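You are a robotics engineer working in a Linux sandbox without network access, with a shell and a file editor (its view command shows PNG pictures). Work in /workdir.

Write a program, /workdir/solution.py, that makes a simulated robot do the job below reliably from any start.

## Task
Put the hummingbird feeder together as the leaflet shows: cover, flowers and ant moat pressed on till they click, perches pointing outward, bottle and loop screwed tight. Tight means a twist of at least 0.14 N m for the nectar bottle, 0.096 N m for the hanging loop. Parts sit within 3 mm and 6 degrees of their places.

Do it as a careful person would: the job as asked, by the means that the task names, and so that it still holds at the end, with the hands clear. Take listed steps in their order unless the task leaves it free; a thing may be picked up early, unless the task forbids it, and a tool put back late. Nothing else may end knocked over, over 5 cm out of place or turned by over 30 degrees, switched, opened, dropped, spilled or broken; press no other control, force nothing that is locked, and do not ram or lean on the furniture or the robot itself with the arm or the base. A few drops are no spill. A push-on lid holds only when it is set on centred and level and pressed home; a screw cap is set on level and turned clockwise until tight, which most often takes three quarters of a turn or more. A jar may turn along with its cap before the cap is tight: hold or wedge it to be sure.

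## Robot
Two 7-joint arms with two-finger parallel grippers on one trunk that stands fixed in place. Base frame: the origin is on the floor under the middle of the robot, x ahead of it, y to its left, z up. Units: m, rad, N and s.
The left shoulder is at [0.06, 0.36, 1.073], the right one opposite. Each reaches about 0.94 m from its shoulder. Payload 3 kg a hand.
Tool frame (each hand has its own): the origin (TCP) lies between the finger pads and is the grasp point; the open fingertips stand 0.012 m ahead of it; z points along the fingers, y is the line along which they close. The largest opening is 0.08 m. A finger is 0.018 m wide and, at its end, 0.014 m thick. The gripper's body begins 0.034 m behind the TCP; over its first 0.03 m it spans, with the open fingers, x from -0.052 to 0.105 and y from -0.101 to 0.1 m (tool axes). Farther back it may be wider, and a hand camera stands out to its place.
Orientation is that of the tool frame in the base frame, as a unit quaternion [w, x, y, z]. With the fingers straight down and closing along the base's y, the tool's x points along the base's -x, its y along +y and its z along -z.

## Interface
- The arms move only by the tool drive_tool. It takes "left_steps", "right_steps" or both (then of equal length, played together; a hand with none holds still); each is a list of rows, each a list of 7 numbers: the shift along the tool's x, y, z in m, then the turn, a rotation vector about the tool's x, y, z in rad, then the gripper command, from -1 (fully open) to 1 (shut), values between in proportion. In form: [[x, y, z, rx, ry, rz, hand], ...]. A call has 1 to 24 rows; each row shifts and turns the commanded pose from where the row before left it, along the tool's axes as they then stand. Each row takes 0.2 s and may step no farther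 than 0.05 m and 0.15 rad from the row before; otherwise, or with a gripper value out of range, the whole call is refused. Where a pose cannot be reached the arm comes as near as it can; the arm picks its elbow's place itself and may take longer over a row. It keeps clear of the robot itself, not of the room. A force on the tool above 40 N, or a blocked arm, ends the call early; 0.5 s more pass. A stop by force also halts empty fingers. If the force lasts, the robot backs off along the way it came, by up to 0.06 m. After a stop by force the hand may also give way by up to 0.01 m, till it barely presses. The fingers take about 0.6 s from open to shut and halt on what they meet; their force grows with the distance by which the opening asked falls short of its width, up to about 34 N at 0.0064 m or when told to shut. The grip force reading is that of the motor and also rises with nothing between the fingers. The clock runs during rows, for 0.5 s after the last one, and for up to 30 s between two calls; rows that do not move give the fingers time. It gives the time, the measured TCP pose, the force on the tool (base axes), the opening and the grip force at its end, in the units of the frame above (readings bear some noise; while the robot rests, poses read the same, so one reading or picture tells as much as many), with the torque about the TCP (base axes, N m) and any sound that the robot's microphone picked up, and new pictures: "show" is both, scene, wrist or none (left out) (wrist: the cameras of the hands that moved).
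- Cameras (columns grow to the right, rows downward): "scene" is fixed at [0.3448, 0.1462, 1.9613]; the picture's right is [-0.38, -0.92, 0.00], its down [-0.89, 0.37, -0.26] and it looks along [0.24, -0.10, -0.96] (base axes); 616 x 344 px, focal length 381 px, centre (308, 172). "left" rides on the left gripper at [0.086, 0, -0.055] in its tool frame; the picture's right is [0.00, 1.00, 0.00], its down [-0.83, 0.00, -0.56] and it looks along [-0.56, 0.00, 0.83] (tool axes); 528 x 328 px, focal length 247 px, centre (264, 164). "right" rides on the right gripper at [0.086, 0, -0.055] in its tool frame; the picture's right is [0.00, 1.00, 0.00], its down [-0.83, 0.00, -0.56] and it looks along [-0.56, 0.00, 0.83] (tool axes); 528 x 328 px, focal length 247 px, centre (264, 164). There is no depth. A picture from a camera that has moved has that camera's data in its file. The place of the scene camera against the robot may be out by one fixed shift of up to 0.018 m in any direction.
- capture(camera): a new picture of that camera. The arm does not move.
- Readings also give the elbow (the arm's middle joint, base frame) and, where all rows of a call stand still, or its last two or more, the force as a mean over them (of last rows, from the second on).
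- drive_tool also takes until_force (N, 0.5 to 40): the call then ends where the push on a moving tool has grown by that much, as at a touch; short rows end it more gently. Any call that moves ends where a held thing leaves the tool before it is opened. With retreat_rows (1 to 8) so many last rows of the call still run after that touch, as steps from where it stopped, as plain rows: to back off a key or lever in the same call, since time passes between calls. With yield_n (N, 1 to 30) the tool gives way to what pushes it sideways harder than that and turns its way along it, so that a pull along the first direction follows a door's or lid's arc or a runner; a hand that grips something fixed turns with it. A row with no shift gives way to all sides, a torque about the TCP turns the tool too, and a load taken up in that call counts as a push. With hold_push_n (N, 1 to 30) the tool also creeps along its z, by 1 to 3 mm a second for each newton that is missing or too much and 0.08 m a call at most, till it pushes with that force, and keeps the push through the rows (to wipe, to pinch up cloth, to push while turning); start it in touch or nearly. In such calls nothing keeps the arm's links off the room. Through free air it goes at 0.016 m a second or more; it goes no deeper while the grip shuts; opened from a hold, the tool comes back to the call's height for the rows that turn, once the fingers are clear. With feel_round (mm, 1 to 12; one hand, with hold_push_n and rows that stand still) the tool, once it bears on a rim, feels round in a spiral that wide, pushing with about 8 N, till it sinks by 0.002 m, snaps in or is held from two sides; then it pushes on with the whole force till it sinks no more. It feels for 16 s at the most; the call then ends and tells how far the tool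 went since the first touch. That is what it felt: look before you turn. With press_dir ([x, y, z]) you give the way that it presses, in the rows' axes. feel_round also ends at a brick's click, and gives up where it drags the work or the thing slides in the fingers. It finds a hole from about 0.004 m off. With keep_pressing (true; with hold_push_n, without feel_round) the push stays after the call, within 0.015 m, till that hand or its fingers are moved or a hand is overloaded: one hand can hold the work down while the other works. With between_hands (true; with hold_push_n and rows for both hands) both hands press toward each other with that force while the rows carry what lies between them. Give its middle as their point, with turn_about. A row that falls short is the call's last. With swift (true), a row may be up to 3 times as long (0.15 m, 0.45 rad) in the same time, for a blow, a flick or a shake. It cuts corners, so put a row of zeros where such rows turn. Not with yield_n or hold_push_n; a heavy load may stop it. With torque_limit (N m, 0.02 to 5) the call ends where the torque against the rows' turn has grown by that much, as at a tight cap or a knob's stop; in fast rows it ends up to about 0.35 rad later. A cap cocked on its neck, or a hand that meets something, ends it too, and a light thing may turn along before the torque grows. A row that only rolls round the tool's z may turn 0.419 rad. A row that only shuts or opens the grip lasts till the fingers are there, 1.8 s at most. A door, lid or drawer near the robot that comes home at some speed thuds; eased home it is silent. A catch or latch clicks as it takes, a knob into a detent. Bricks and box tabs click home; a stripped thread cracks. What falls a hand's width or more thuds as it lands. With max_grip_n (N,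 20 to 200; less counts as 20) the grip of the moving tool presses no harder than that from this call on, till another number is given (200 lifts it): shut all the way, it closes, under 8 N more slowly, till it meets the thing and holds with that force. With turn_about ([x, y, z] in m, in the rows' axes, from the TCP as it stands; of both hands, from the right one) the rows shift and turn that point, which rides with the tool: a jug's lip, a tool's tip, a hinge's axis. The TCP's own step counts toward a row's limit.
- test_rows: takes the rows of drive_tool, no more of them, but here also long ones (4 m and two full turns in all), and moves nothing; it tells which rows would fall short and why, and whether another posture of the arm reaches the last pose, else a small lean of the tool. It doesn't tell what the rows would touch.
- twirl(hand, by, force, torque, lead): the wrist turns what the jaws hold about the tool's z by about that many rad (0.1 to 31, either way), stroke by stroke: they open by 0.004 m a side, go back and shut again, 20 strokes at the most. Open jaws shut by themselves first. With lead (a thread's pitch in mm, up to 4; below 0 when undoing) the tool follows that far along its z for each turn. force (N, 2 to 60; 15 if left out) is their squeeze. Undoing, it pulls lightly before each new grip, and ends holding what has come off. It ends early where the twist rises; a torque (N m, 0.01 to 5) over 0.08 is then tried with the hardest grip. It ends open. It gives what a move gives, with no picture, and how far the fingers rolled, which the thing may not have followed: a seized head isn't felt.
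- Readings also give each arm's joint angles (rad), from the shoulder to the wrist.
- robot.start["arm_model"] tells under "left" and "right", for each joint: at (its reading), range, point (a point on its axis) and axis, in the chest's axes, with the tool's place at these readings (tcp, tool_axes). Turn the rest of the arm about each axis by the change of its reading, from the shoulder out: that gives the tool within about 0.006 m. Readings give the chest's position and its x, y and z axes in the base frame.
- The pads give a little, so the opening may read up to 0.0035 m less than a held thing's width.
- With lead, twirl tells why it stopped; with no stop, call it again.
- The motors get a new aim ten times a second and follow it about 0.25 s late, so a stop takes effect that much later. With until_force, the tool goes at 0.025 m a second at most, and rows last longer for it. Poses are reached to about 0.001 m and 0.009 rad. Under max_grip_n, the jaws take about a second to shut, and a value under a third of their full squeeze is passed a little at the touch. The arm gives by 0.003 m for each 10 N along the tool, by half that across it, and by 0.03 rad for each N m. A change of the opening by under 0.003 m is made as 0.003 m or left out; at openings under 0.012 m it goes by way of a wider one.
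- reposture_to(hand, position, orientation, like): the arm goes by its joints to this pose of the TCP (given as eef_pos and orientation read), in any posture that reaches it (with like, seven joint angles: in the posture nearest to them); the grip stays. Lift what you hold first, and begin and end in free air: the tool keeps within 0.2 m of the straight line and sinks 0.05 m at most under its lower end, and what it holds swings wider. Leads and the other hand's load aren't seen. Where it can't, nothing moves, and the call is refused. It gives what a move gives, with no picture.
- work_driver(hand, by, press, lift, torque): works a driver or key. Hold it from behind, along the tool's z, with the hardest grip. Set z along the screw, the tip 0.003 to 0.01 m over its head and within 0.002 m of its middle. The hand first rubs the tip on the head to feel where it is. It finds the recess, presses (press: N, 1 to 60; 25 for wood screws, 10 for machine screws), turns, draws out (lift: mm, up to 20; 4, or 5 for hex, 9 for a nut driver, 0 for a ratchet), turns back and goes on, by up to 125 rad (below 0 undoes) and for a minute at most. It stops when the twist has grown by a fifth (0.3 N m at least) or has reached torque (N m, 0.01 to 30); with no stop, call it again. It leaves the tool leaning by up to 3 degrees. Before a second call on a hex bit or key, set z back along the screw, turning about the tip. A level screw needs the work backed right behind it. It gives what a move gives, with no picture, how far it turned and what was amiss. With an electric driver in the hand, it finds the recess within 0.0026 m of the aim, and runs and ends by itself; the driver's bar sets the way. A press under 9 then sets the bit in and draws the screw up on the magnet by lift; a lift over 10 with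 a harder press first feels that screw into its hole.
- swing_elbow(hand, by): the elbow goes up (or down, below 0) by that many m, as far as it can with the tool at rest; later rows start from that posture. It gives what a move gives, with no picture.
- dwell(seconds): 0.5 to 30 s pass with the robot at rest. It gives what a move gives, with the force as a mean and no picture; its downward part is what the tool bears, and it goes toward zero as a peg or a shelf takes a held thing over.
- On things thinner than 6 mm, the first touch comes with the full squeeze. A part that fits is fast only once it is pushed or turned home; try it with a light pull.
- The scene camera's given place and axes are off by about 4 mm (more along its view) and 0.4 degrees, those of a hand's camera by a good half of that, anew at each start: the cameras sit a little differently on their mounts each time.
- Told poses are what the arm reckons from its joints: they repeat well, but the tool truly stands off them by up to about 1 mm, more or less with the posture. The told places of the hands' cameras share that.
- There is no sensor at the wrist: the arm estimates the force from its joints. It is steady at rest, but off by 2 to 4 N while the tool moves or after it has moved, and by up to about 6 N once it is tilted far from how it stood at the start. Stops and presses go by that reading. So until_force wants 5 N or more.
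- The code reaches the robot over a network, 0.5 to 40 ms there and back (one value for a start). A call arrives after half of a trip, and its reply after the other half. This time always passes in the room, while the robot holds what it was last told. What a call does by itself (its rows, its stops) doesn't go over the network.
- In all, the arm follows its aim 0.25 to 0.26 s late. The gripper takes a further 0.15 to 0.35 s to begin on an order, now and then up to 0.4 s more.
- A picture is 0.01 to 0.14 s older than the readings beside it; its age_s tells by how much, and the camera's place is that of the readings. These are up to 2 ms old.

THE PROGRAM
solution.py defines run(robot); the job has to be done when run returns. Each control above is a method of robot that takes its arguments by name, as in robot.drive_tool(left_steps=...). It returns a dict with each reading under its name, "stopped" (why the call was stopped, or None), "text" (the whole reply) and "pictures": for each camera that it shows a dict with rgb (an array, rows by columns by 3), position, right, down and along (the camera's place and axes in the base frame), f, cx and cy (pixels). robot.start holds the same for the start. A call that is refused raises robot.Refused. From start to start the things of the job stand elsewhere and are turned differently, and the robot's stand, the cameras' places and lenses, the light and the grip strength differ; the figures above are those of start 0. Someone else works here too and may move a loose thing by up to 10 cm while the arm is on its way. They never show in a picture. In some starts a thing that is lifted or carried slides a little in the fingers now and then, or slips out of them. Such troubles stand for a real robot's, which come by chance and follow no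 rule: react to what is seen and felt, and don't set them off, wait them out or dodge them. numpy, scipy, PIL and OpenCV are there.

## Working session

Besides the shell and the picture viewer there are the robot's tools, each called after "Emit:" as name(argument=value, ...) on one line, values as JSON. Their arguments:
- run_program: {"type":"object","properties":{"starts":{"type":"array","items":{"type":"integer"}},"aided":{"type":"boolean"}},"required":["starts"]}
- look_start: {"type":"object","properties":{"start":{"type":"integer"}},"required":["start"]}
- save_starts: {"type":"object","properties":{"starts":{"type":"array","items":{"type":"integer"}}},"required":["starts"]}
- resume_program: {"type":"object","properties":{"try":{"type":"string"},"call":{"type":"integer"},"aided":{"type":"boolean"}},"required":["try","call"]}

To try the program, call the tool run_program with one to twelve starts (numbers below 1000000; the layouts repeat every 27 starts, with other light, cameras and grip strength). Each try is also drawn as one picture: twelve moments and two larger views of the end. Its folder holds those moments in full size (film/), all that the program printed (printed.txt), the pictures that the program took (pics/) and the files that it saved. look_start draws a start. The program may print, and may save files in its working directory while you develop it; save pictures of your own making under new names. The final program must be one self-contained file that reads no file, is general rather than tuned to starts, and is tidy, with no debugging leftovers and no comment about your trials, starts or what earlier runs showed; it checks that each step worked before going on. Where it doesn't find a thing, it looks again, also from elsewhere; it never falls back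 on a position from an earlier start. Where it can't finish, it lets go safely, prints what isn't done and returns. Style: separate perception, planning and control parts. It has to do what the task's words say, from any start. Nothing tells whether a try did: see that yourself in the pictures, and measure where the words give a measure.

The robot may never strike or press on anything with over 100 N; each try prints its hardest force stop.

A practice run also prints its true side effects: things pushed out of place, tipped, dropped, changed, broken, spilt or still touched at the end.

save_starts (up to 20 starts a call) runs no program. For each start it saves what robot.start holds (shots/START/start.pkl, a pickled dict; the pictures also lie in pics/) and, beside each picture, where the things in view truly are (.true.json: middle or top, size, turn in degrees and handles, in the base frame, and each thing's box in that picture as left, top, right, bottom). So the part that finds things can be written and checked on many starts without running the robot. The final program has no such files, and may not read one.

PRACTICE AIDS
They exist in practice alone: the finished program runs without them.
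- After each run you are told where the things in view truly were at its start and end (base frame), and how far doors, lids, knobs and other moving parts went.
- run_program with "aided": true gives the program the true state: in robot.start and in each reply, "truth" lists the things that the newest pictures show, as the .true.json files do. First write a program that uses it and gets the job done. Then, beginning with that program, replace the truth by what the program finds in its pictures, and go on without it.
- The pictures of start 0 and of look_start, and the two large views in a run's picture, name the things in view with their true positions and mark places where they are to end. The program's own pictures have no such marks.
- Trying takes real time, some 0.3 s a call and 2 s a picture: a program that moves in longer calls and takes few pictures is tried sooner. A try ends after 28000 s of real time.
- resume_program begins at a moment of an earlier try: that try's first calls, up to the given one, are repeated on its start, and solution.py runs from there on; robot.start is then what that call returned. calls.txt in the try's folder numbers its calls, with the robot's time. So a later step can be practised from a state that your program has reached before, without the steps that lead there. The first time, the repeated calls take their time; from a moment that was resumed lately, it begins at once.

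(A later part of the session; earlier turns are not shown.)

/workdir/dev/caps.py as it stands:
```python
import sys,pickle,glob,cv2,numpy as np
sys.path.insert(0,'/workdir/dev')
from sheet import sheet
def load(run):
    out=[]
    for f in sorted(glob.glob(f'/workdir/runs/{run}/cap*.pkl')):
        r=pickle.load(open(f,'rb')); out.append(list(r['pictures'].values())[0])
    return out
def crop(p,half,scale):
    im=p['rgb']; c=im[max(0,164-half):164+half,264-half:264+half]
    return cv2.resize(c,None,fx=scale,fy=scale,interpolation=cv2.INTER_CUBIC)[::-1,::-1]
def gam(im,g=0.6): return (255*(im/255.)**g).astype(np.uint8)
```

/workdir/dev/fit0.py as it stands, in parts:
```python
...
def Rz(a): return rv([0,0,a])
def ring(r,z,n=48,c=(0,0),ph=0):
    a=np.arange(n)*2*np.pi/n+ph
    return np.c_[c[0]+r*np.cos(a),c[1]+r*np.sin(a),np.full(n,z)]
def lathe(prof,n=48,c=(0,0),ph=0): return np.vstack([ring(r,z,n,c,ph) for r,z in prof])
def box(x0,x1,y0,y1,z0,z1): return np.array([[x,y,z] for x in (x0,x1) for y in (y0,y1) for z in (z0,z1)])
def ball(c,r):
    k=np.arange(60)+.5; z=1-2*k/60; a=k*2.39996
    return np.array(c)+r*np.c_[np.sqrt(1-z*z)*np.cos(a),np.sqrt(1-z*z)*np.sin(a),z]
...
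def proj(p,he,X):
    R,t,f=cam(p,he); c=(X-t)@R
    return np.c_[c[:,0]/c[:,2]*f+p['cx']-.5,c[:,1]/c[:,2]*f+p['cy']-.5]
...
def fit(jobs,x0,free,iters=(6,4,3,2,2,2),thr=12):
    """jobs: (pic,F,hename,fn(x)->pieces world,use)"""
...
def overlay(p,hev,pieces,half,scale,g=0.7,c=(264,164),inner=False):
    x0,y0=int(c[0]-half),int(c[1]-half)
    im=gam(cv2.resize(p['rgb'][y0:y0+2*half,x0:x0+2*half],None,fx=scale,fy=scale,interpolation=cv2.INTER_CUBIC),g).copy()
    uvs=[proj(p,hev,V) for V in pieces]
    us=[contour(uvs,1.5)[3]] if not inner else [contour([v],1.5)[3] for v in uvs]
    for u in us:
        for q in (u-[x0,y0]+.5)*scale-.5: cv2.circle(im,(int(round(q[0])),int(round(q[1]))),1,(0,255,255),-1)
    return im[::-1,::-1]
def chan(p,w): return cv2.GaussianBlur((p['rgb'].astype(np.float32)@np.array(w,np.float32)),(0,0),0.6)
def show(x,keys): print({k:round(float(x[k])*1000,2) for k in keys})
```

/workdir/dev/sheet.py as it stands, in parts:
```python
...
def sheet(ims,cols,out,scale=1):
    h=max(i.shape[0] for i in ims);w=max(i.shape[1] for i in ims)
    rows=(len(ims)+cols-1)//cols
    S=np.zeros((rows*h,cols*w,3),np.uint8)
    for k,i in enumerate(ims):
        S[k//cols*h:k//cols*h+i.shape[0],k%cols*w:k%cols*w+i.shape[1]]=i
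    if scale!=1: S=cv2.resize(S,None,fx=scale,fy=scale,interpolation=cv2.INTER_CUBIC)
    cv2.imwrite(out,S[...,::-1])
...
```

Emit:
run_program(starts=[0], aided=true)

```text
start 0: the program ran to its end; ended at 91 s after 90 calls; force stops 0; side effects: none; picture: runs/006_start0/film.png
truly, at the start (base frame, m): feeder base middle [0.675, -0.231, 0.898], turned -169.0 degrees; feeder perch middle [0.603, 0.113, 0.893], turned -64.0 degrees; feeder perch middle [0.714, 0.215, 0.893], turned -162.0 degrees; feeder perch middle [0.598, 0.333, 0.893], turned -11.0 degrees; feeder perch middle [0.608, 0.389, 0.893], turned 5.0 degrees; feeder cover middle [0.635, -0.03, 0.898], turned 94.0 degrees; feeder flower middle [0.821, -0.099, 0.892], turned 127.0 degrees; feeder flower middle [0.652, 0.221, 0.892], turned -151.0 degrees; feeder flower middle [0.71, 0.4, 0.892], turned 16.0 degrees; feeder flower middle [0.666, 0.309, 0.892], turned 73.0 degrees; nectar bottle middle [0.894, -0.263, 0.913], turned -78.0 degrees; ant moat middle [0.874, -0.394, 0.902], turned 114.0 degrees; hanging loop middle [0.717, -0.363, 0.893], turned -82.0 degrees; feeder leaflet middle [0.87, 0.21, 1.018], turned -90.0 degrees; gift tag drawer middle [0.708, -0.243, 0.754], slid to 0.0 (shut 0.0, open 0.28)
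truly, at the end (base frame, m): feeder base middle [0.675, -0.231, 0.898], turned -169.0 degrees; feeder perch middle [0.603, 0.113, 0.893], turned -64.0 degrees; feeder perch middle [0.714, 0.215, 0.893], turned -162.0 degrees; feeder cover middle [0.635, -0.03, 0.898], turned 94.0 degrees; feeder flower middle [0.821, -0.099, 0.892], turned 127.0 degrees; feeder flower middle [0.652, 0.221, 0.892], turned -151.0 degrees; feeder flower middle [0.71, 0.4, 0.892], turned 16.0 degrees; feeder flower middle [0.666, 0.309, 0.892], turned 73.0 degrees; nectar bottle middle [0.894, -0.263, 0.913], turned -78.0 degrees; ant moat middle [0.874, -0.394, 0.902], turned 114.0 degrees; hanging loop middle [0.717, -0.363, 0.893], turned -82.0 degrees; gift tag drawer middle [0.708, -0.243, 0.754], slid to 0.0 (shut 0.0, open 0.28); streamer drawer middle [0.708, -0.243, 0.602], slid to 0.0 (shut 0.0, open 0.28); feeder leaflet middle [0.87, 0.21, 1.018], turned -90.0 degrees
truly, parts that move: gift tag drawer slides from 0 (shut) to 280 (open) mm: 0 at the start, 0 to 0 on the way, 0 at the end; ribbon drawer slides from 0 (shut) to 280 (open) mm: 0 at the start, 0 to 0 on the way, 0 at the end; streamer drawer slides from 0 (shut) to 280 (open) mm: 0 at the start, 0 to 0 on the way, 0 at the end; balloon drawer slides from 0 (shut) to 280 (open) mm: 0 at the start, 0 to 0 on the way, 0 at the end
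 1.325, -0.035] F [-0.9, -1.1, -0.7] w 0.0
{'stopped': None, 'text': 'right hand would fall short: row 1, 2 (row 1: the arm is stretched; short by 0.253 m and 0.0 rad; another posture of the arm reaches the last pose)', 'right hand would fall short': 'row 1, 2 (row 1: the arm is stretched; short by 0.253 m and 0.0 rad; another posture of the arm reaches the last pose)', 'truth': [{'name': 'feeder base', 'centre': [0.675, -0.231, 0.898], 'size': [0.163, 0.163, 0.026], 'yaw': -169.0, 'tilt': 0, 'foot_top_z': [0.885, 0.911]}, {'name': 'feeder perch', 'centre': [0.603, 0.113, 0.893], 'size': [0.036, 0.036, 0.017], 'yaw': -64.0, 'tilt': 0, 'foot_top_z': [0.885, 0.902]}, {'name': 'feeder perch', 'centre': [0.598, 0.333, 0.893], 'size': [0.036, 0.036, 0.017], 'yaw': -11.0, 'tilt': 0, 'foot_top_z': [0.885, 0.902]}, {'name': 'feeder perch', 'centre': [0.608, 0.389, 0.893], 'size': [0.036, 0.036, 0.017], 'yaw': 5.0, 'tilt': 0, 'foot_top_z': [0.885, 0.902]}, {'name': 'feeder cover', 'centre': [0.635, -0.03, 0.898], 'size': [0.126, 0.126, 0.027], 'yaw': 94.0, 'tilt': 0, 'foot_top_z': [0.885, 0.912]}, {'name': 'feeder flower', 'centre': [0.821, -0.099, 0.892], 'size': [0.027, 0.027, 0.014], 'yaw': 127.0, 'tilt': 0, 'foot_top_z': [0.885, 0.899]}, {'name': 'feeder flower', 'centre': [0.71, 0.4, 0.892], 'size': [0.027, 0.027, 0.014], 'yaw': 16.0, 'tilt': 0, 'foot_top_z': [0.885, 0.899]}, {'name': 'feeder flower', 'centre': [0.666, 0.309, 0.892], 'size': [0.027, 0.027, 0.014], 'yaw': 73.0, 'tilt': 0, 'foot_top_z': [0.885, 0.899]}, {'name': 'nectar bottle', 'centre': [0.894, -0.263, 0.913], 'size': [0.056, 0.056, 0.118], 'yaw': -78.0, 'tilt': 90, 'foot_top_z': [0.885, 0.941]}, {'name': 'ant moat', 'centre': [0.874, -0.394, 0.902], 'size': [0.052, 0.052, 0.035], 'yaw': 114.0, 'tilt': 0, 'foot_top_z':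 [0.885, 0.92]}, {'name': 'hanging loop', 'centre': [0.717, -0.363, 0.893], 'size': [0.031, 0.02, 0.041], 'yaw': -82.0, 'tilt': 106, 'foot_top_z': [0.877, 0.908]}, {'name': 'gift tag drawer', 'centre': [0.708, -0.243, 0.754], 'handles': [[0.53, -0.243, 0.773]], 'moves': 'slides', 'axis': [-1.0, 0.0, 0.0], 'now': 0.0, 'shut_open': [0.0, 0.28]}, {'name': 'streamer drawer', 'centre': [0.708, -0.243, 0.602], 'handles': [[0.53, -0.243, 0.621]], 'moves': 'slides', 'axis': [-1.0, 0.0, 0.0], 'now': 0.0, 'shut_open': [0.0, 0.28]}, {'name': 'feeder leaflet', 'centre': [0.87, 0.21, 1.018], 'size': [0.42, 0.193, 0.265], 'yaw': -90.0, 'tilt': 0, 'foot_top_z': [0.885, 1.15]}], 'pictures': {}}
```

```bash
cd /workdir; cut -c1-200 runs/006_start0/printed.txt | sed -n '1,14p;44,100p'; cat > dev/m2.py <<'E'
from fit0 import *
import pickle
P=load('005_start0');Q=load('006_start0')
x=pickle.load(open('dev/x1.pkl','rb'))
x.update({h+k:0. for h in 'LR' for k in ('x','y','z','rx','ry','rz','f')})
x.update(cR=.063,cz=.007,cz0=.006,cx=.635,cy=-.0305,lx=.635,ly=-.0305,lz=.007)
def cover(x): return [lathe([(x['cR'],x['cz']),(x['cR'],x['cz']-.001)],96)+[x['cx'],x['cy'],x['tz']]]
def coverL(x): return [lathe([(x['cR'],x['lz']),(x['cR'],x['lz']-.001)],96)+[x['lx'],x['ly'],x['tz']]]
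jobs=[(p,chan(p,[0,.7,.3]),'R',cover,None) for p in P[22:28]+Q[:11]]+[(p,chan(p,[0,.7,.3]),'L',coverL,None) for p in Q[11:21]]
HE=[h+k for h in 'LR' for k in ('x','y','z','rx','ry','rz')]
fr=HE+'cx cy cR cz lx ly lz'.split()
x,he=fit(jobs,x,fr,(8,6,4,3,2,2,2));show(x,fr)
pickle.dump(x,open('dev/x2.pkl','wb'))
fr+=['Lf','Rf']
x,he=fit(jobs,x,fr,(2,2,2));show(x,fr)
sheet([gam(cv2.resize(p['rgb'][200:328,64:464],None,fx=4,fy=4,interpolation=cv2.INTER_CUBIC),0.6) for p in [Q[21],Q[23],Q[25]]],1,'dev/a.png')
E
time python3 dev/m2.py
```

```text
left go [0.55 0.35 1.15] err [-0.4 -0.1 -0.1] [-0.1  0.1 -0.1] q [0.082, -0.22, -0.058, 2.11, -0.01, 1.253, 0.026] F [0.2, -0.6, 1.1] w 0.0801
right go [ 0.55 -0.2   1.1 ] err [ 0.1  0.6 -0.2] [-0.1  0.   0. ] q [0.099, -0.119, 0.209, 2.128, 0.024, 1.131, 0.298] F [-1.1, 0.1, -0.9] w 0.0801
right go [ 0.6311 -0.03    0.9723] err [ 0.1 -0.1  1.2] [-0.1  0.1  0. ] q [0.278, 0.449, 0.283, 1.726, -0.147, 0.991, 0.614] F [0.6, -0.3, -0.1] w 0.0801
   after [0.  0.  0.6]
right go [ 0.5805 -0.03    1.0468] err [-0.8 -0.8  0.1] [ 0.  -0.1  0. ] q [0.272, 0.232, 0.316, 1.843, -0.082, 1.079, 0.62] F [0.3, -1.7, -1.7] w 0.0801
   after [-0.4 -0.5  0.2]
right go [ 0.5243 -0.03    1.1294] err [ 0.1 -0.2 -0.8] [ 0.  -0.1  0. ] q [0.281, 0.031, 0.342, 1.883, -0.012, 1.229, 0.627] F [0.0, -0.1, -1.2] w 0.0801
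   after [ 0.5 -0.2 -0.6]
right go [ 0.5805 -0.18    1.0468] err [-0.1 -0.2 -0.2] [0.1 0.1 0.1] q [0.136, 0.035, 0.197, 2.093, -0.005, 1.018, 0.335] F [0.1, 0.8, 0.3] w 0.0801
   after [-0.1  0.2  0.1]
right go [0.5805 0.07   1.0468] err [ 0.2 -0.1  0.3] [-0.2  0.1 -0.1] q [0.422, 0.431, 0.326, 1.559, -0.148, 1.178, 0.778] F [-1.1, -0.6, -1.1] w 0.0801
   after [-0.5  0.   0.9]
right go [ 0.6774 -0.03    1.0219] err [-0.5  0.  -0.6] [0.1 0.1 0.1] q [0.286, 0.529, 0.26, 1.47, -0.14, 1.164, 0.567] F [-0.6, 0.7, 0.6] w 0.0801
   after [-0.6 -0.2 -0.6]
left go [0.6536 0.0212 1.0468] err [ 1.   0.3 -0.5] [-0.1  0.2 -0.1] q [0.129, 0.487, 0.483, 1.513, -0.232, 1.199, -1.271] F [0.9, -0.1, 0.6] w 0.0801
   after [ 1.1  0.3 -0.4]
left go [0.5  0.3  1.15] err [-0.5 -0.2 -1.5] [-0.1  0.   0.3] q [-0.154, -0.375, 0.253, 2.251, 0.099, 1.257, 0.056] F [0.9, 1.0, 0.9] w 0.0801
right go [ 0.79 -0.2   0.96] err [-0.1 -0.4  0.6] [-0.1 -0.1 -0.1] q [0.709, 0.904, -0.782, 1.218, 0.621, 1.255, -0.059] F [-0.8, -1.2, 0.7] w 0.0801
0.08 0.0801 0.1 74.5
0.056 0.0561 0.0 76.1
0.03 0.03 0.0 77.3
0.015 0.015 0.0 78.3
0.0 0.0 26.3 79.2
right go [ 0.79 -0.2   0.91] err [-0.4  0.3  0.7] [ 0.  -0.1 -0.1] q [0.698, 0.953, -0.742, 1.255, 0.641, 1.169, -0.072] F [0.6, -0.7, 0.8] w 0.0
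clock: 82.7
left_eef_pos: [0.4995, 0.2997, 1.1489]
left_orientation: [-0.001, 0.0, 1.0, 0.0]
left_wrist_force: [0.7, 1.8, 0.7]
left_ft_torque: [-0.29, 0.03, 0.1]
left_width: 0.0801
left_gripper_force: 0.1
left_joint angles: [-0.154, -0.375, 0.253, 2.25, 0.098, 1.258, 0.054]
left_elbow: [0.0218, 0.3331, 1.3961]
right_eef_pos: [0.7896, -0.1992, 0.8973]
right_orientation: [0.0, 0.001, 1.0, -0.001]
right_wrist_force: [-0.1, -1.2, 0.2]
right_ft_torque: [0.04, 0.09, 0.13]
right_width: 0.0
right_gripper_force: 26.4
right_joint angles: [0.693, 0.967, -0.728, 1.258, 0.644, 1.147, -0.073]
right_elbow: [0.322, -0.2139, 1.2019]
right joints allow a turn about the tool's z of: [2.269, -3.84]
chest position: [-0.0001, -0.0003, 1.0729]
chest axes: [[1.0, 0.0, 0.0], [0.0, 1.0, 0.0], [0.0, 0.0, 1.0]]
stopped in row 9 (right hand): the force on the tool changed by as much as was asked; the commanded pose now lies on the row's line, as far along as the tool got
[0.7897, -0.1993, 0.8973] [-0.2, -1.2, 0.3]
[0.7898, -0.199, 0.8985] [0.0, -1.3, 0.3]
[0.7898, -0.199, 0.8983] [0.1, -1.5, 0.3]
[0.7901, -0.199, 0.8995] [-0.1, -1.0, 0.5]
[0.7901, -0.199, 0.8993] [-0.1, -1.1, 0.5]
[0.7899, -0.1991, 0.9003] [-0.5, -1.3, 0.7]
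[0.7899, -0.1991, 0.9001] [-0.5, -1.3, 0.7]
[0.7898, -0.1991, 0.9012] [0.0, -1.3, 0.4]
right go [ 0.79 -0.2   1.  ] err [ 0.6 -0.3 -0.4] [-0.1  0.2  0.3] q [0.674, 0.857, -0.75, 1.162, 0.56, 1.325, -0.035] F [-0.9, -1.1, -0.7] w 0.0
{'stopped': None, 'text': 'right hand would fall short: row 1, 2 (row 1: the arm is stretched; short by 0.253 m and 0.0 rad; another posture of the arm reaches the last pose)', 'right hand would fall 
mad [0.15, 0.17, 0.16, 0.28, 0.17, 0.21, 0.22, 0.21, 0.15, 0.2, 0.31, 0.1, 0.15, 0.29, 0.16, 0.15, 0.2, 0.08, 0.24, 0.16, 0.18, 0.23, 0.12, 0.13, 0.07, 0.13, 0.22]
{'Lx': -0.73, 'Ly': 1.33, 'Lz': 0.79, 'Lrx': 1.87, 'Lry': -1.76, 'Lrz': 3.87, 'Rx': 1.5, 'Ry': -1.6, 'Rz': 1.48, 'Rrx': 0.83, 'Rry': -1.72, 'Rrz': -1.15, 'cx': 634.79, 'cy': -30.8, 'cR': 62.76, 'cz': 7.95, 'lx': 634.59, 'ly': -29.84, 'lz': 8.08}
mad [0.15, 0.17, 0.16, 0.27, 0.17, 0.21, 0.22, 0.21, 0.16, 0.21, 0.33, 0.11, 0.14, 0.29, 0.17, 0.15, 0.2, 0.08, 0.22, 0.15, 0.15, 0.18, 0.12, 0.13, 0.07, 0.14, 0.24]
{'Lx': -0.67, 'Ly': 1.31, 'Lz': 0.19, 'Lrx': 1.91, 'Lry': -2.03, 'Lrz': 3.79, 'Rx': 1.51, 'Ry': -1.6, 'Rz': 1.4, 'Rrx': 0.81, 'Rry': -1.75, 'Rrz': -1.16, 'cx': 634.79, 'cy': -30.8, 'cR': 62.79, 'cz': 7.94, 'lx': 634.58, 'ly': -29.84, 'lz': 7.95, 'Lf': 3.52, 'Rf': 0.15}
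real	0m3.148s
user	0m4.717s
sys	0m0.282s
```

View /workdir/dev/a.png

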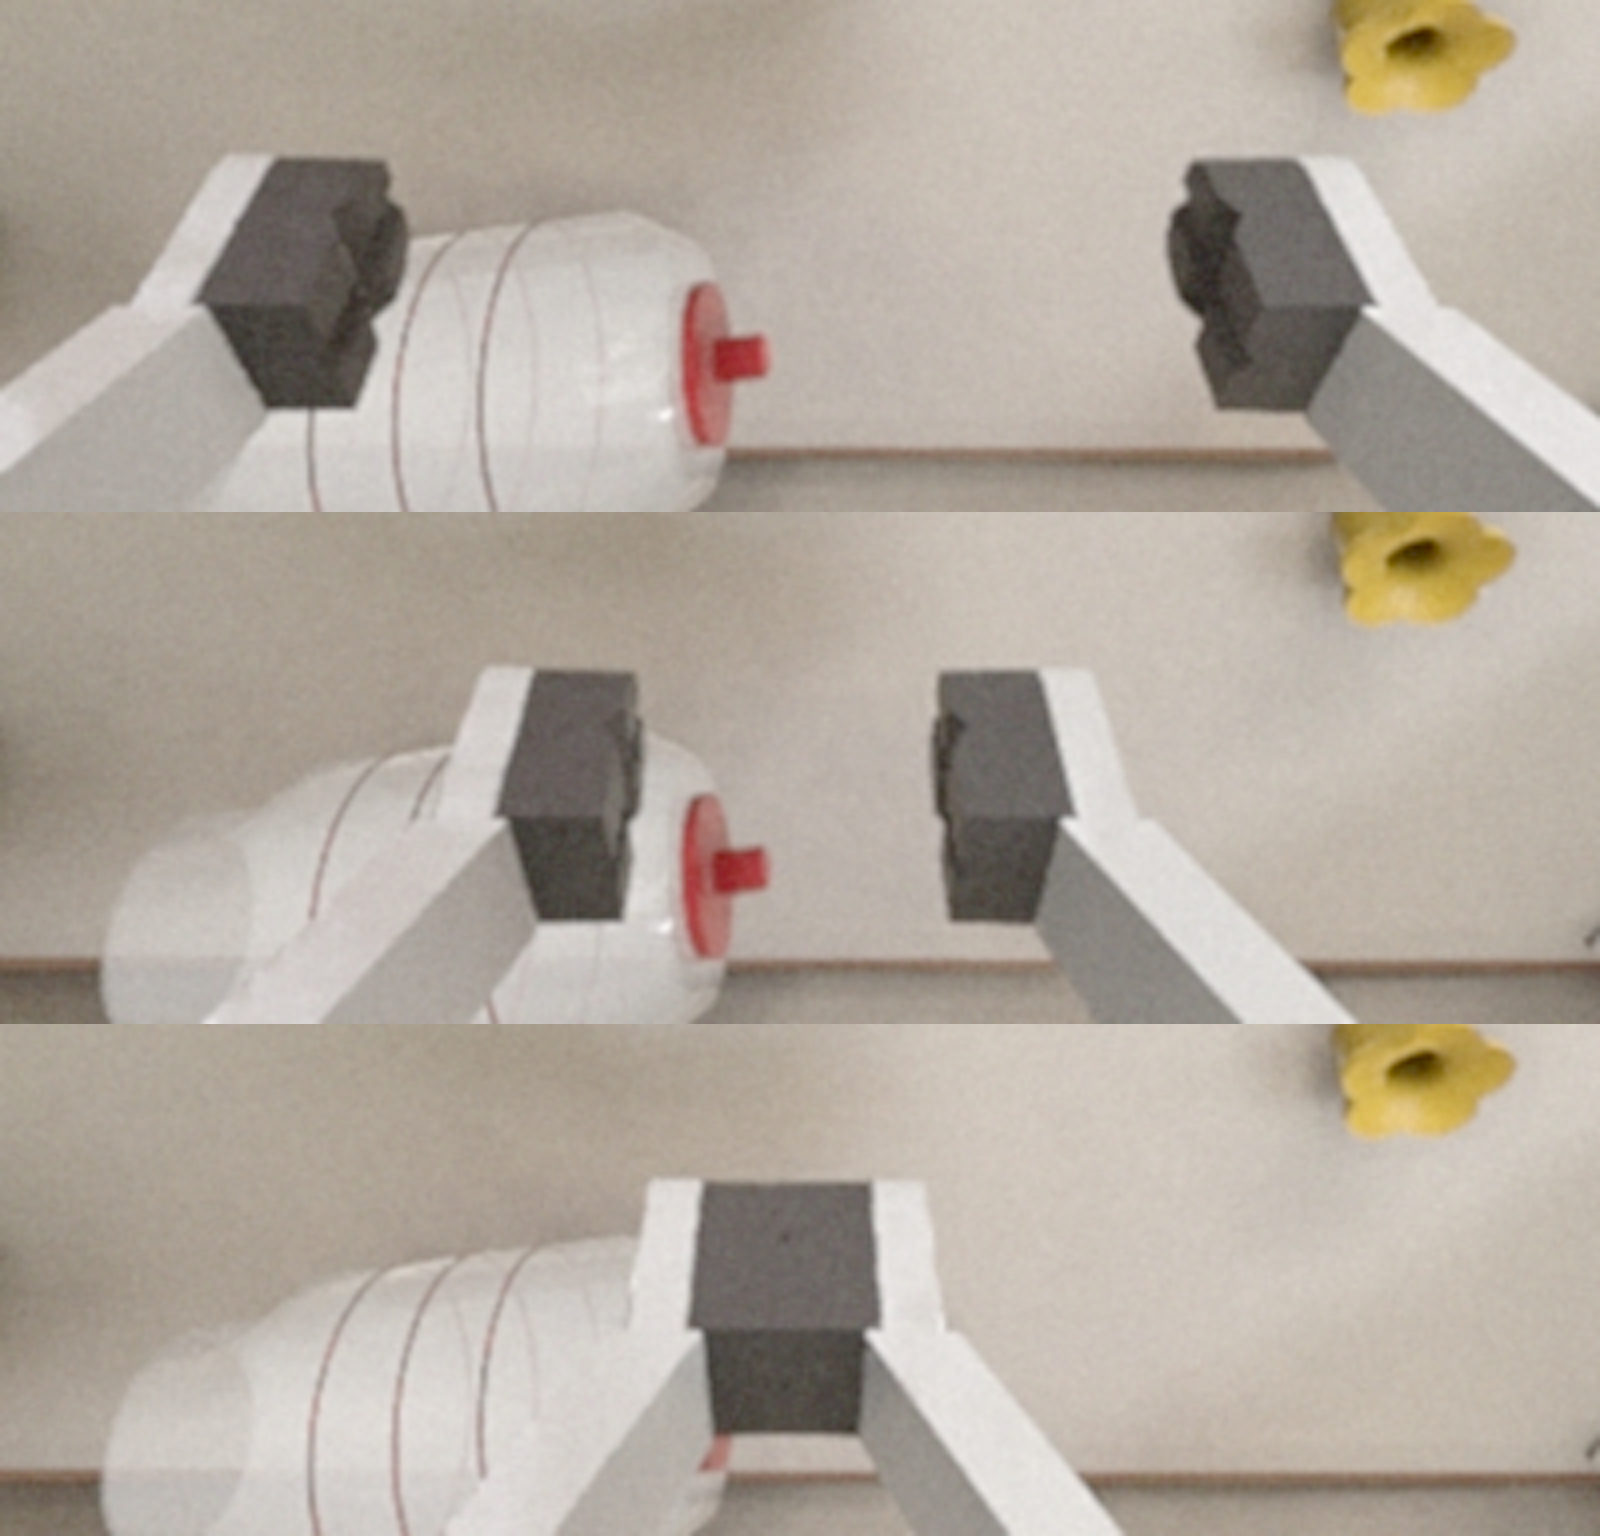

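```bash
cd /workdir; cat > dev/m3.py <<'E'
from fit0 import *
import pickle
P=load('005_start0');Q=load('006_start0')
x=pickle.load(open('dev/x2.pkl','rb'))
for k in 'bR tl pr'.split(): x[k]*=0.96
def base(x):
    pcs=[lathe([(x['bR'],x['bH'])],96),lathe([(x['bR']-.0005,x['bH']-.002),(x['br'],.002)],96)]
    for k in range(4):
        R=Rz(x['ba']+k*np.pi/2)
        pcs+=[box(.05,x['tl'],-x['tw'],x['tw'],0,x['tt'])@R.T,box(x['pr']-x['pa'],x['pr']+x['pa'],-x['pb'],x['pb'],x['tt'],x['ph'])@R.T]
    return [V+[x['bx'],x['by'],x['tz']] for V in pcs]
jobs=[(p,chan(p,[0,.7,.3]),'R',base,[0]+list(range(2,10))) for p in P[0:7]]
fr='bx by ba bR bH tl tw tt pr pa pb ph'.split()
x,he=fit(jobs,x,fr,(4,3,2,2,2));show(x,fr)
# perch
x.update(qx=.603,qy=.113,qa=np.radians(-64),ca=.0072,cb=.0072,chh=.017,sl=.027,sw=.002,sz=.004,rl=.016,rr=.002,rz=.002,qz=0.)
x['qx']-=0.0105*np.cos(x['qa']);x['qy']-=0.0105*np.sin(x['qa'])
def perch(x):
    pcs=[box(-x['ca'],x['ca'],-x['cb'],x['cb'],0,x['chh']),box(0,x['sl'],-x['sw'],x['sw'],x['rz']-x['sw'],x['sz']),np.vstack([ball([x['sl'],s*x['rl'],x['rz']],x['rr']) for s in(-1,1)])]
    return [V@Rz(x['qa']).T+[x['qx'],x['qy'],x['tz']+x['qz']] for V in pcs]
jobs=[(p,chan(p,[.3,.4,.3]),'L',perch,None) for p in P[29:36]]
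x,he=fit(jobs,x,'qx qy qa'.split(),(8,6,4))
fr='qx qy qa qz ca cb chh sl sw sz rl rr rz'.split()
x,he=fit(jobs,x,fr,(4,3,2,2,2));show(x,fr);print(np.degrees(x['qa']))
ims=[overlay(P[i],he(x,'L'),perch(x),60,4) for i in (29,31,34,35)]
# flower
x.update(fx=.652,fy=.221,fa=np.radians(-151),fr=.009,fh=.011,pc=.008,prr=.0055,pz0=.012,pz1=.014,fz=0.,sp=0.)
def flower(x):
    pcs=[lathe([(x['fr'],0),(x['fr'],x['fh'])],32)]+[lathe([(x['prr'],x['pz0']),(x['prr'],x['pz1'])],24,(x['pc'],0))@Rz(k*2*np.pi/5).T for k in range(5)]
    return [V@Rz(x['fa']).T+[x['fx'],x['fy'],x['tz']+x['fz']] for V in pcs]
jobs=[(p,chan(p,[-.5,-.5,1.3]),'L',flower,None) for p in P[36:43]]
x,he=fit(jobs,x,'fx fy fa'.split(),(6,4))
fr='fx fy fa fr pc prr pz0 pz1 fz'.split()
x,he=fit(jobs,x,fr,(4,3,2,2,2));show(x,fr);print(np.degrees(x['fa']))
ims+=[overlay(P[i],he(x,'L'),flower(x),40,6) for i in (36,38,41,42)]
# moat
x.update(mx=.874,my=-.394,mR=.026,mH=.022,mr=.025,mz=0.)
def moat(x):
    return [lathe([(x['mr'],x['mz']),(x['mR'],x['mH'])],64)+[x['mx'],x['my'],x['tz']]]
def moat2(x): return moat(x)+[lathe([(.008,0),(.008,.026)],24)+[x['mx'],x['my'],x['tz']],lathe([(.003,.026),(.003,.035)],24)+[x['mx'],x['my'],x['tz']],ring(x['mR'],x['mH'])+[x['mx'],x['my'],x['tz']]]
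jobs=[(p,chan(p,[1,-.5,.5]),'R',moat,None) for p in P[14:18]]
fr='mx my mR mH mr'.split()
x,he=fit(jobs,x,fr,(5,4,3,2,2,2));show(x,fr)
ims+=[overlay(P[i],he(x,'R'),moat2(x),60,4,inner=True) for i in (14,15,16,17)]
sheet(ims,4,'dev/a.png')
pickle.dump(x,open('dev/x3.pkl','wb'))
E
time python3 dev/m3.py
```

```text
mad [0.14, 0.46, 0.18, 0.33, 0.17, 0.19, 0.18]
{'bx': 674.58, 'by': -231.35, 'ba': -2943.19, 'bR': 62.0, 'bH': 25.67, 'tl': 81.07, 'tw': 7.39, 'tt': 5.82, 'pr': 73.66, 'pa': 2.74, 'pb': 2.8, 'ph': 16.83}
mad [1.22, 1.24, 0.94, 0.87, 0.72, 0.63, 1.07]
mad [0.35, 0.1, 0.36, 0.29, 0.24, 0.27, 0.27]
{'qx': 597.51, 'qy': 123.12, 'qa': -1124.84, 'qz': 0.29, 'ca': 6.6, 'cb': 6.76, 'chh': 16.32, 'sl': 26.54, 'sw': 2.09, 'sz': 4.26, 'rl': 15.51, 'rr': 2.48, 'rz': 2.27}
-64.44864444563324
mad [0.39, 0.33, 0.4, 0.35, 1.0, 0.51, 0.56]
mad [0.31, 0.21, 0.19, 0.32, 0.75, 0.2, 0.44]
{'fx': 651.87, 'fy': 221.09, 'fa': -2945.85, 'fr': 8.84, 'pc': 7.59, 'prr': 5.99, 'pz0': 12.0, 'pz1': 13.78, 'fz': 0.29}
-168.78481163654112
mad [0.35, 0.46, 0.38, 0.19]
{'mx': 874.43, 'my': -394.3, 'mR': 26.01, 'mH': 23.08, 'mr': 22.02}
real	0m2.272s
user	0m2.953s
sys	0m0.127s
```

View /workdir/dev/a.png

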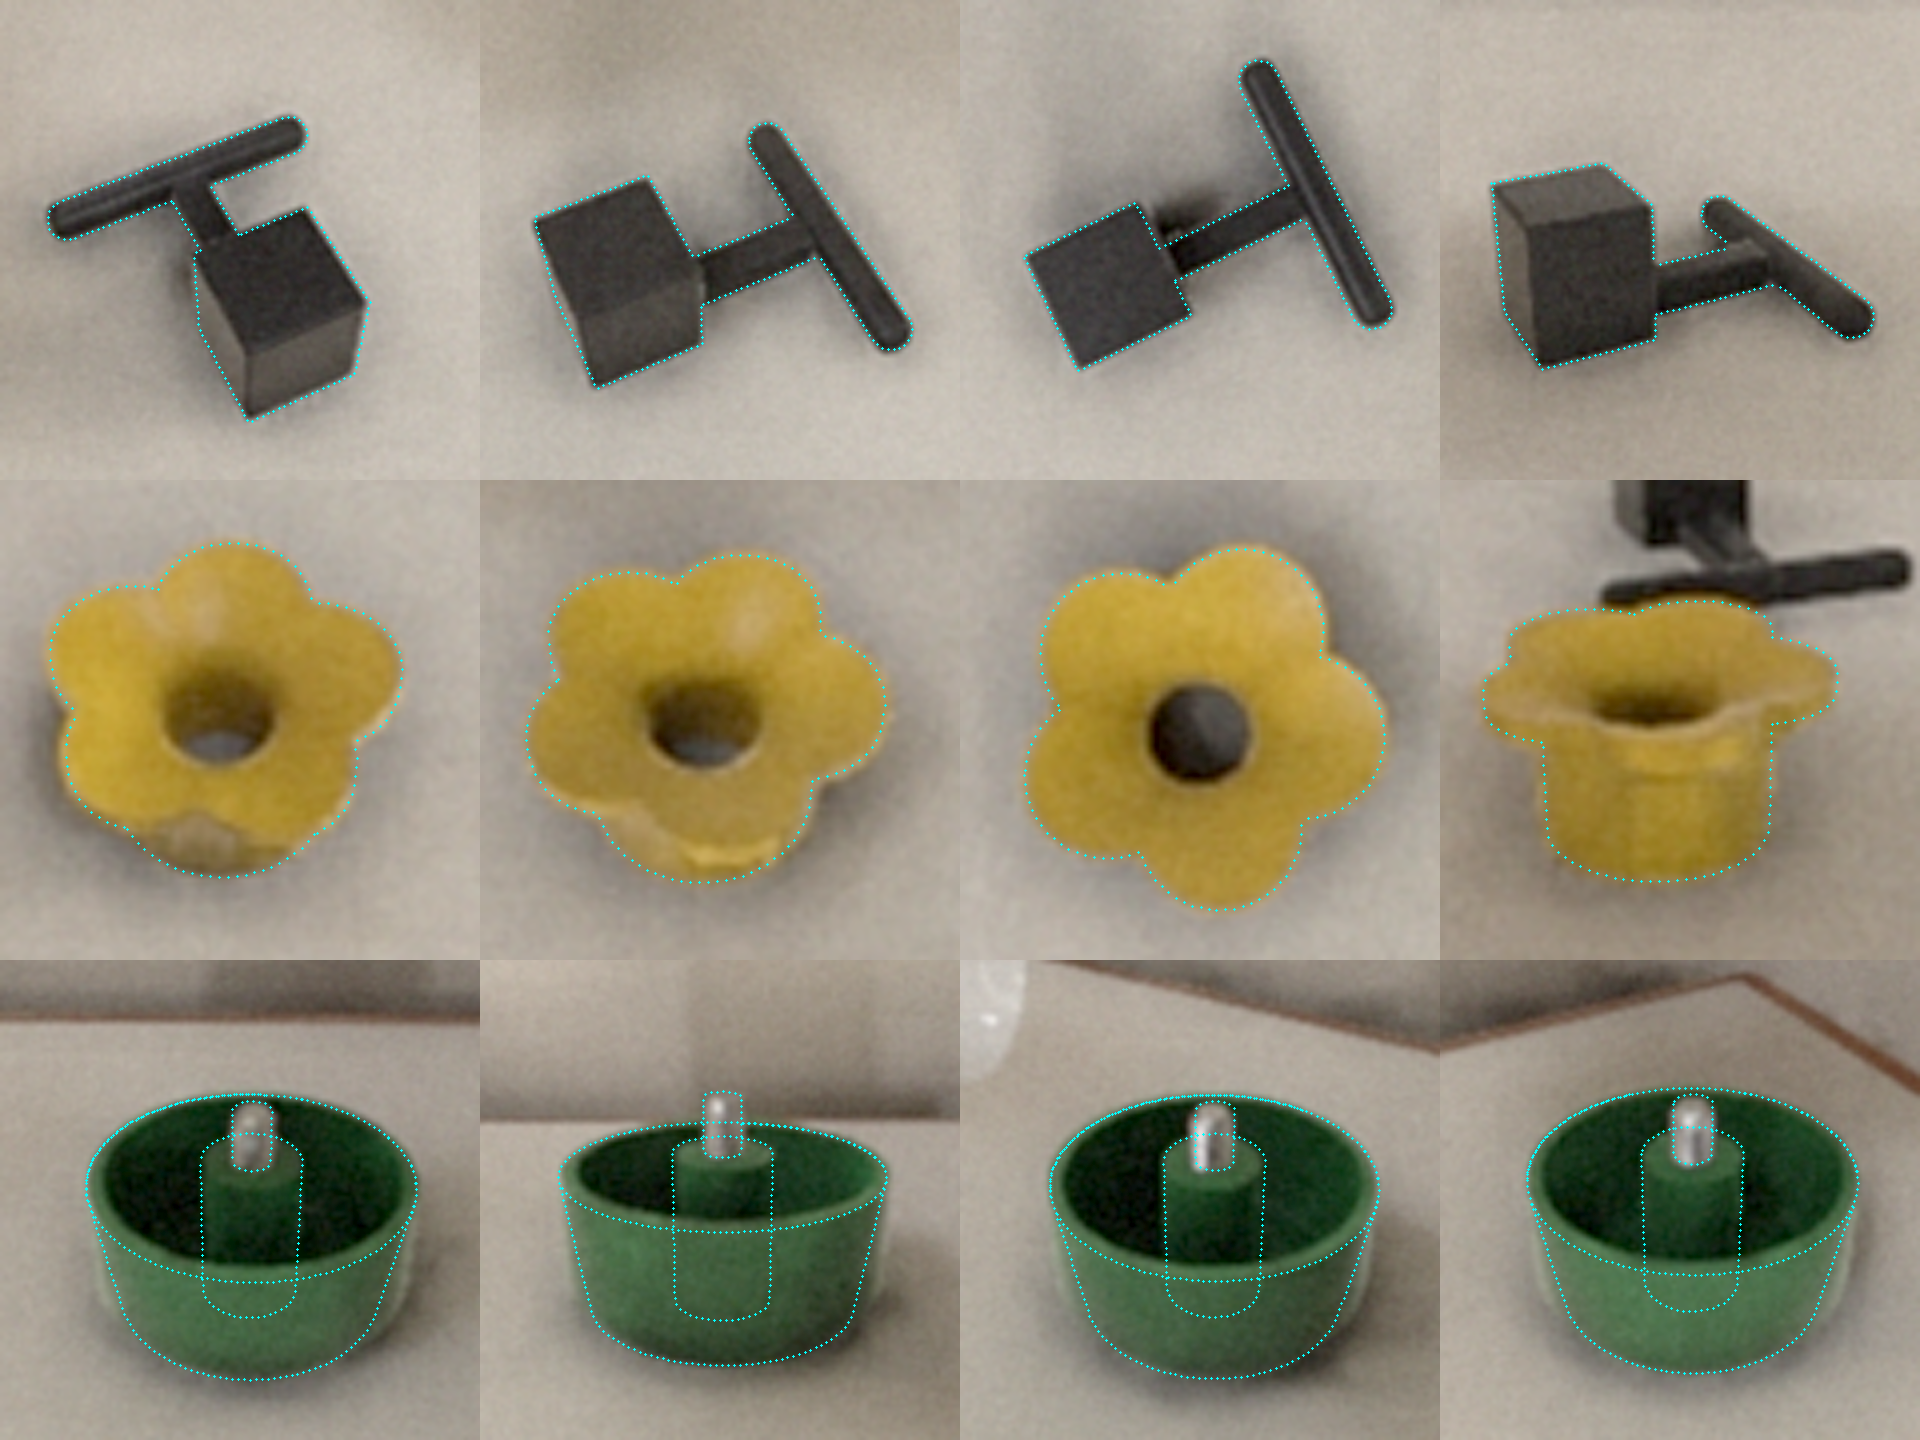

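```bash
cd /workdir; cat > dev/m4.py <<'E'
from fit0 import *
import pickle
P=load('005_start0');Q=load('006_start0');A=load('004_start0')
x=pickle.load(open('dev/x3.pkl','rb'))
he=lambda x,h: np.array([x[h+k] for k in ('x','y','z','rx','ry','rz','f')])
# cover
x.update(cy_=np.radians(94),kR=.026,kH=.027,kr=.021,gr=.046,gz=.02,gz0=.012,gp=.0037,kz=.014)
def T(x,pcs): return [V@Rz(x['cy_']).T+[x['cx'],x['cy'],x['tz']] for V in pcs]
def cov(x): return T(x,[ring(x['cR'],x['cz'],96),ring(x['kR'],x['kH']),ring(x['kr'],x['kH']),ring(x['kR'],x['kz'])]+[ring(x['gp'],x['gz'],16,(x['gr'],0))@Rz(k*np.pi/2).T for k in range(4)])
def tri(ps,uvs,h):
    def r(X): return np.concatenate([proj(p,he(x,h),X[None])[0]-u for p,u in zip(ps,uvs)])
    s=least_squares(r,[.635,-.03,.9]);return s.x,s.fun
ims=[overlay(P[i],he(x,'R'),cov(x),120,4,inner=True,g=0.8) for i in (22,24,27,28)]
sheet(ims,2,'dev/a.png')
im=A[11]['rgb'][::-1,::-1]
cv2.imwrite('dev/b.png',cv2.resize(im[150:310,100:290],None,fx=5,fy=5,interpolation=cv2.INTER_CUBIC)[...,::-1])
im=A[11]['rgb'][::-1,::-1]
cv2.imwrite('dev/b.png',cv2.resize(im[150:310,270:440],None,fx=5,fy=5,interpolation=cv2.INTER_CUBIC)[...,::-1])
E
time python3 dev/m4.py
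```

```text
real	0m0.845s
user	0m0.904s
sys	0m0.116s
```

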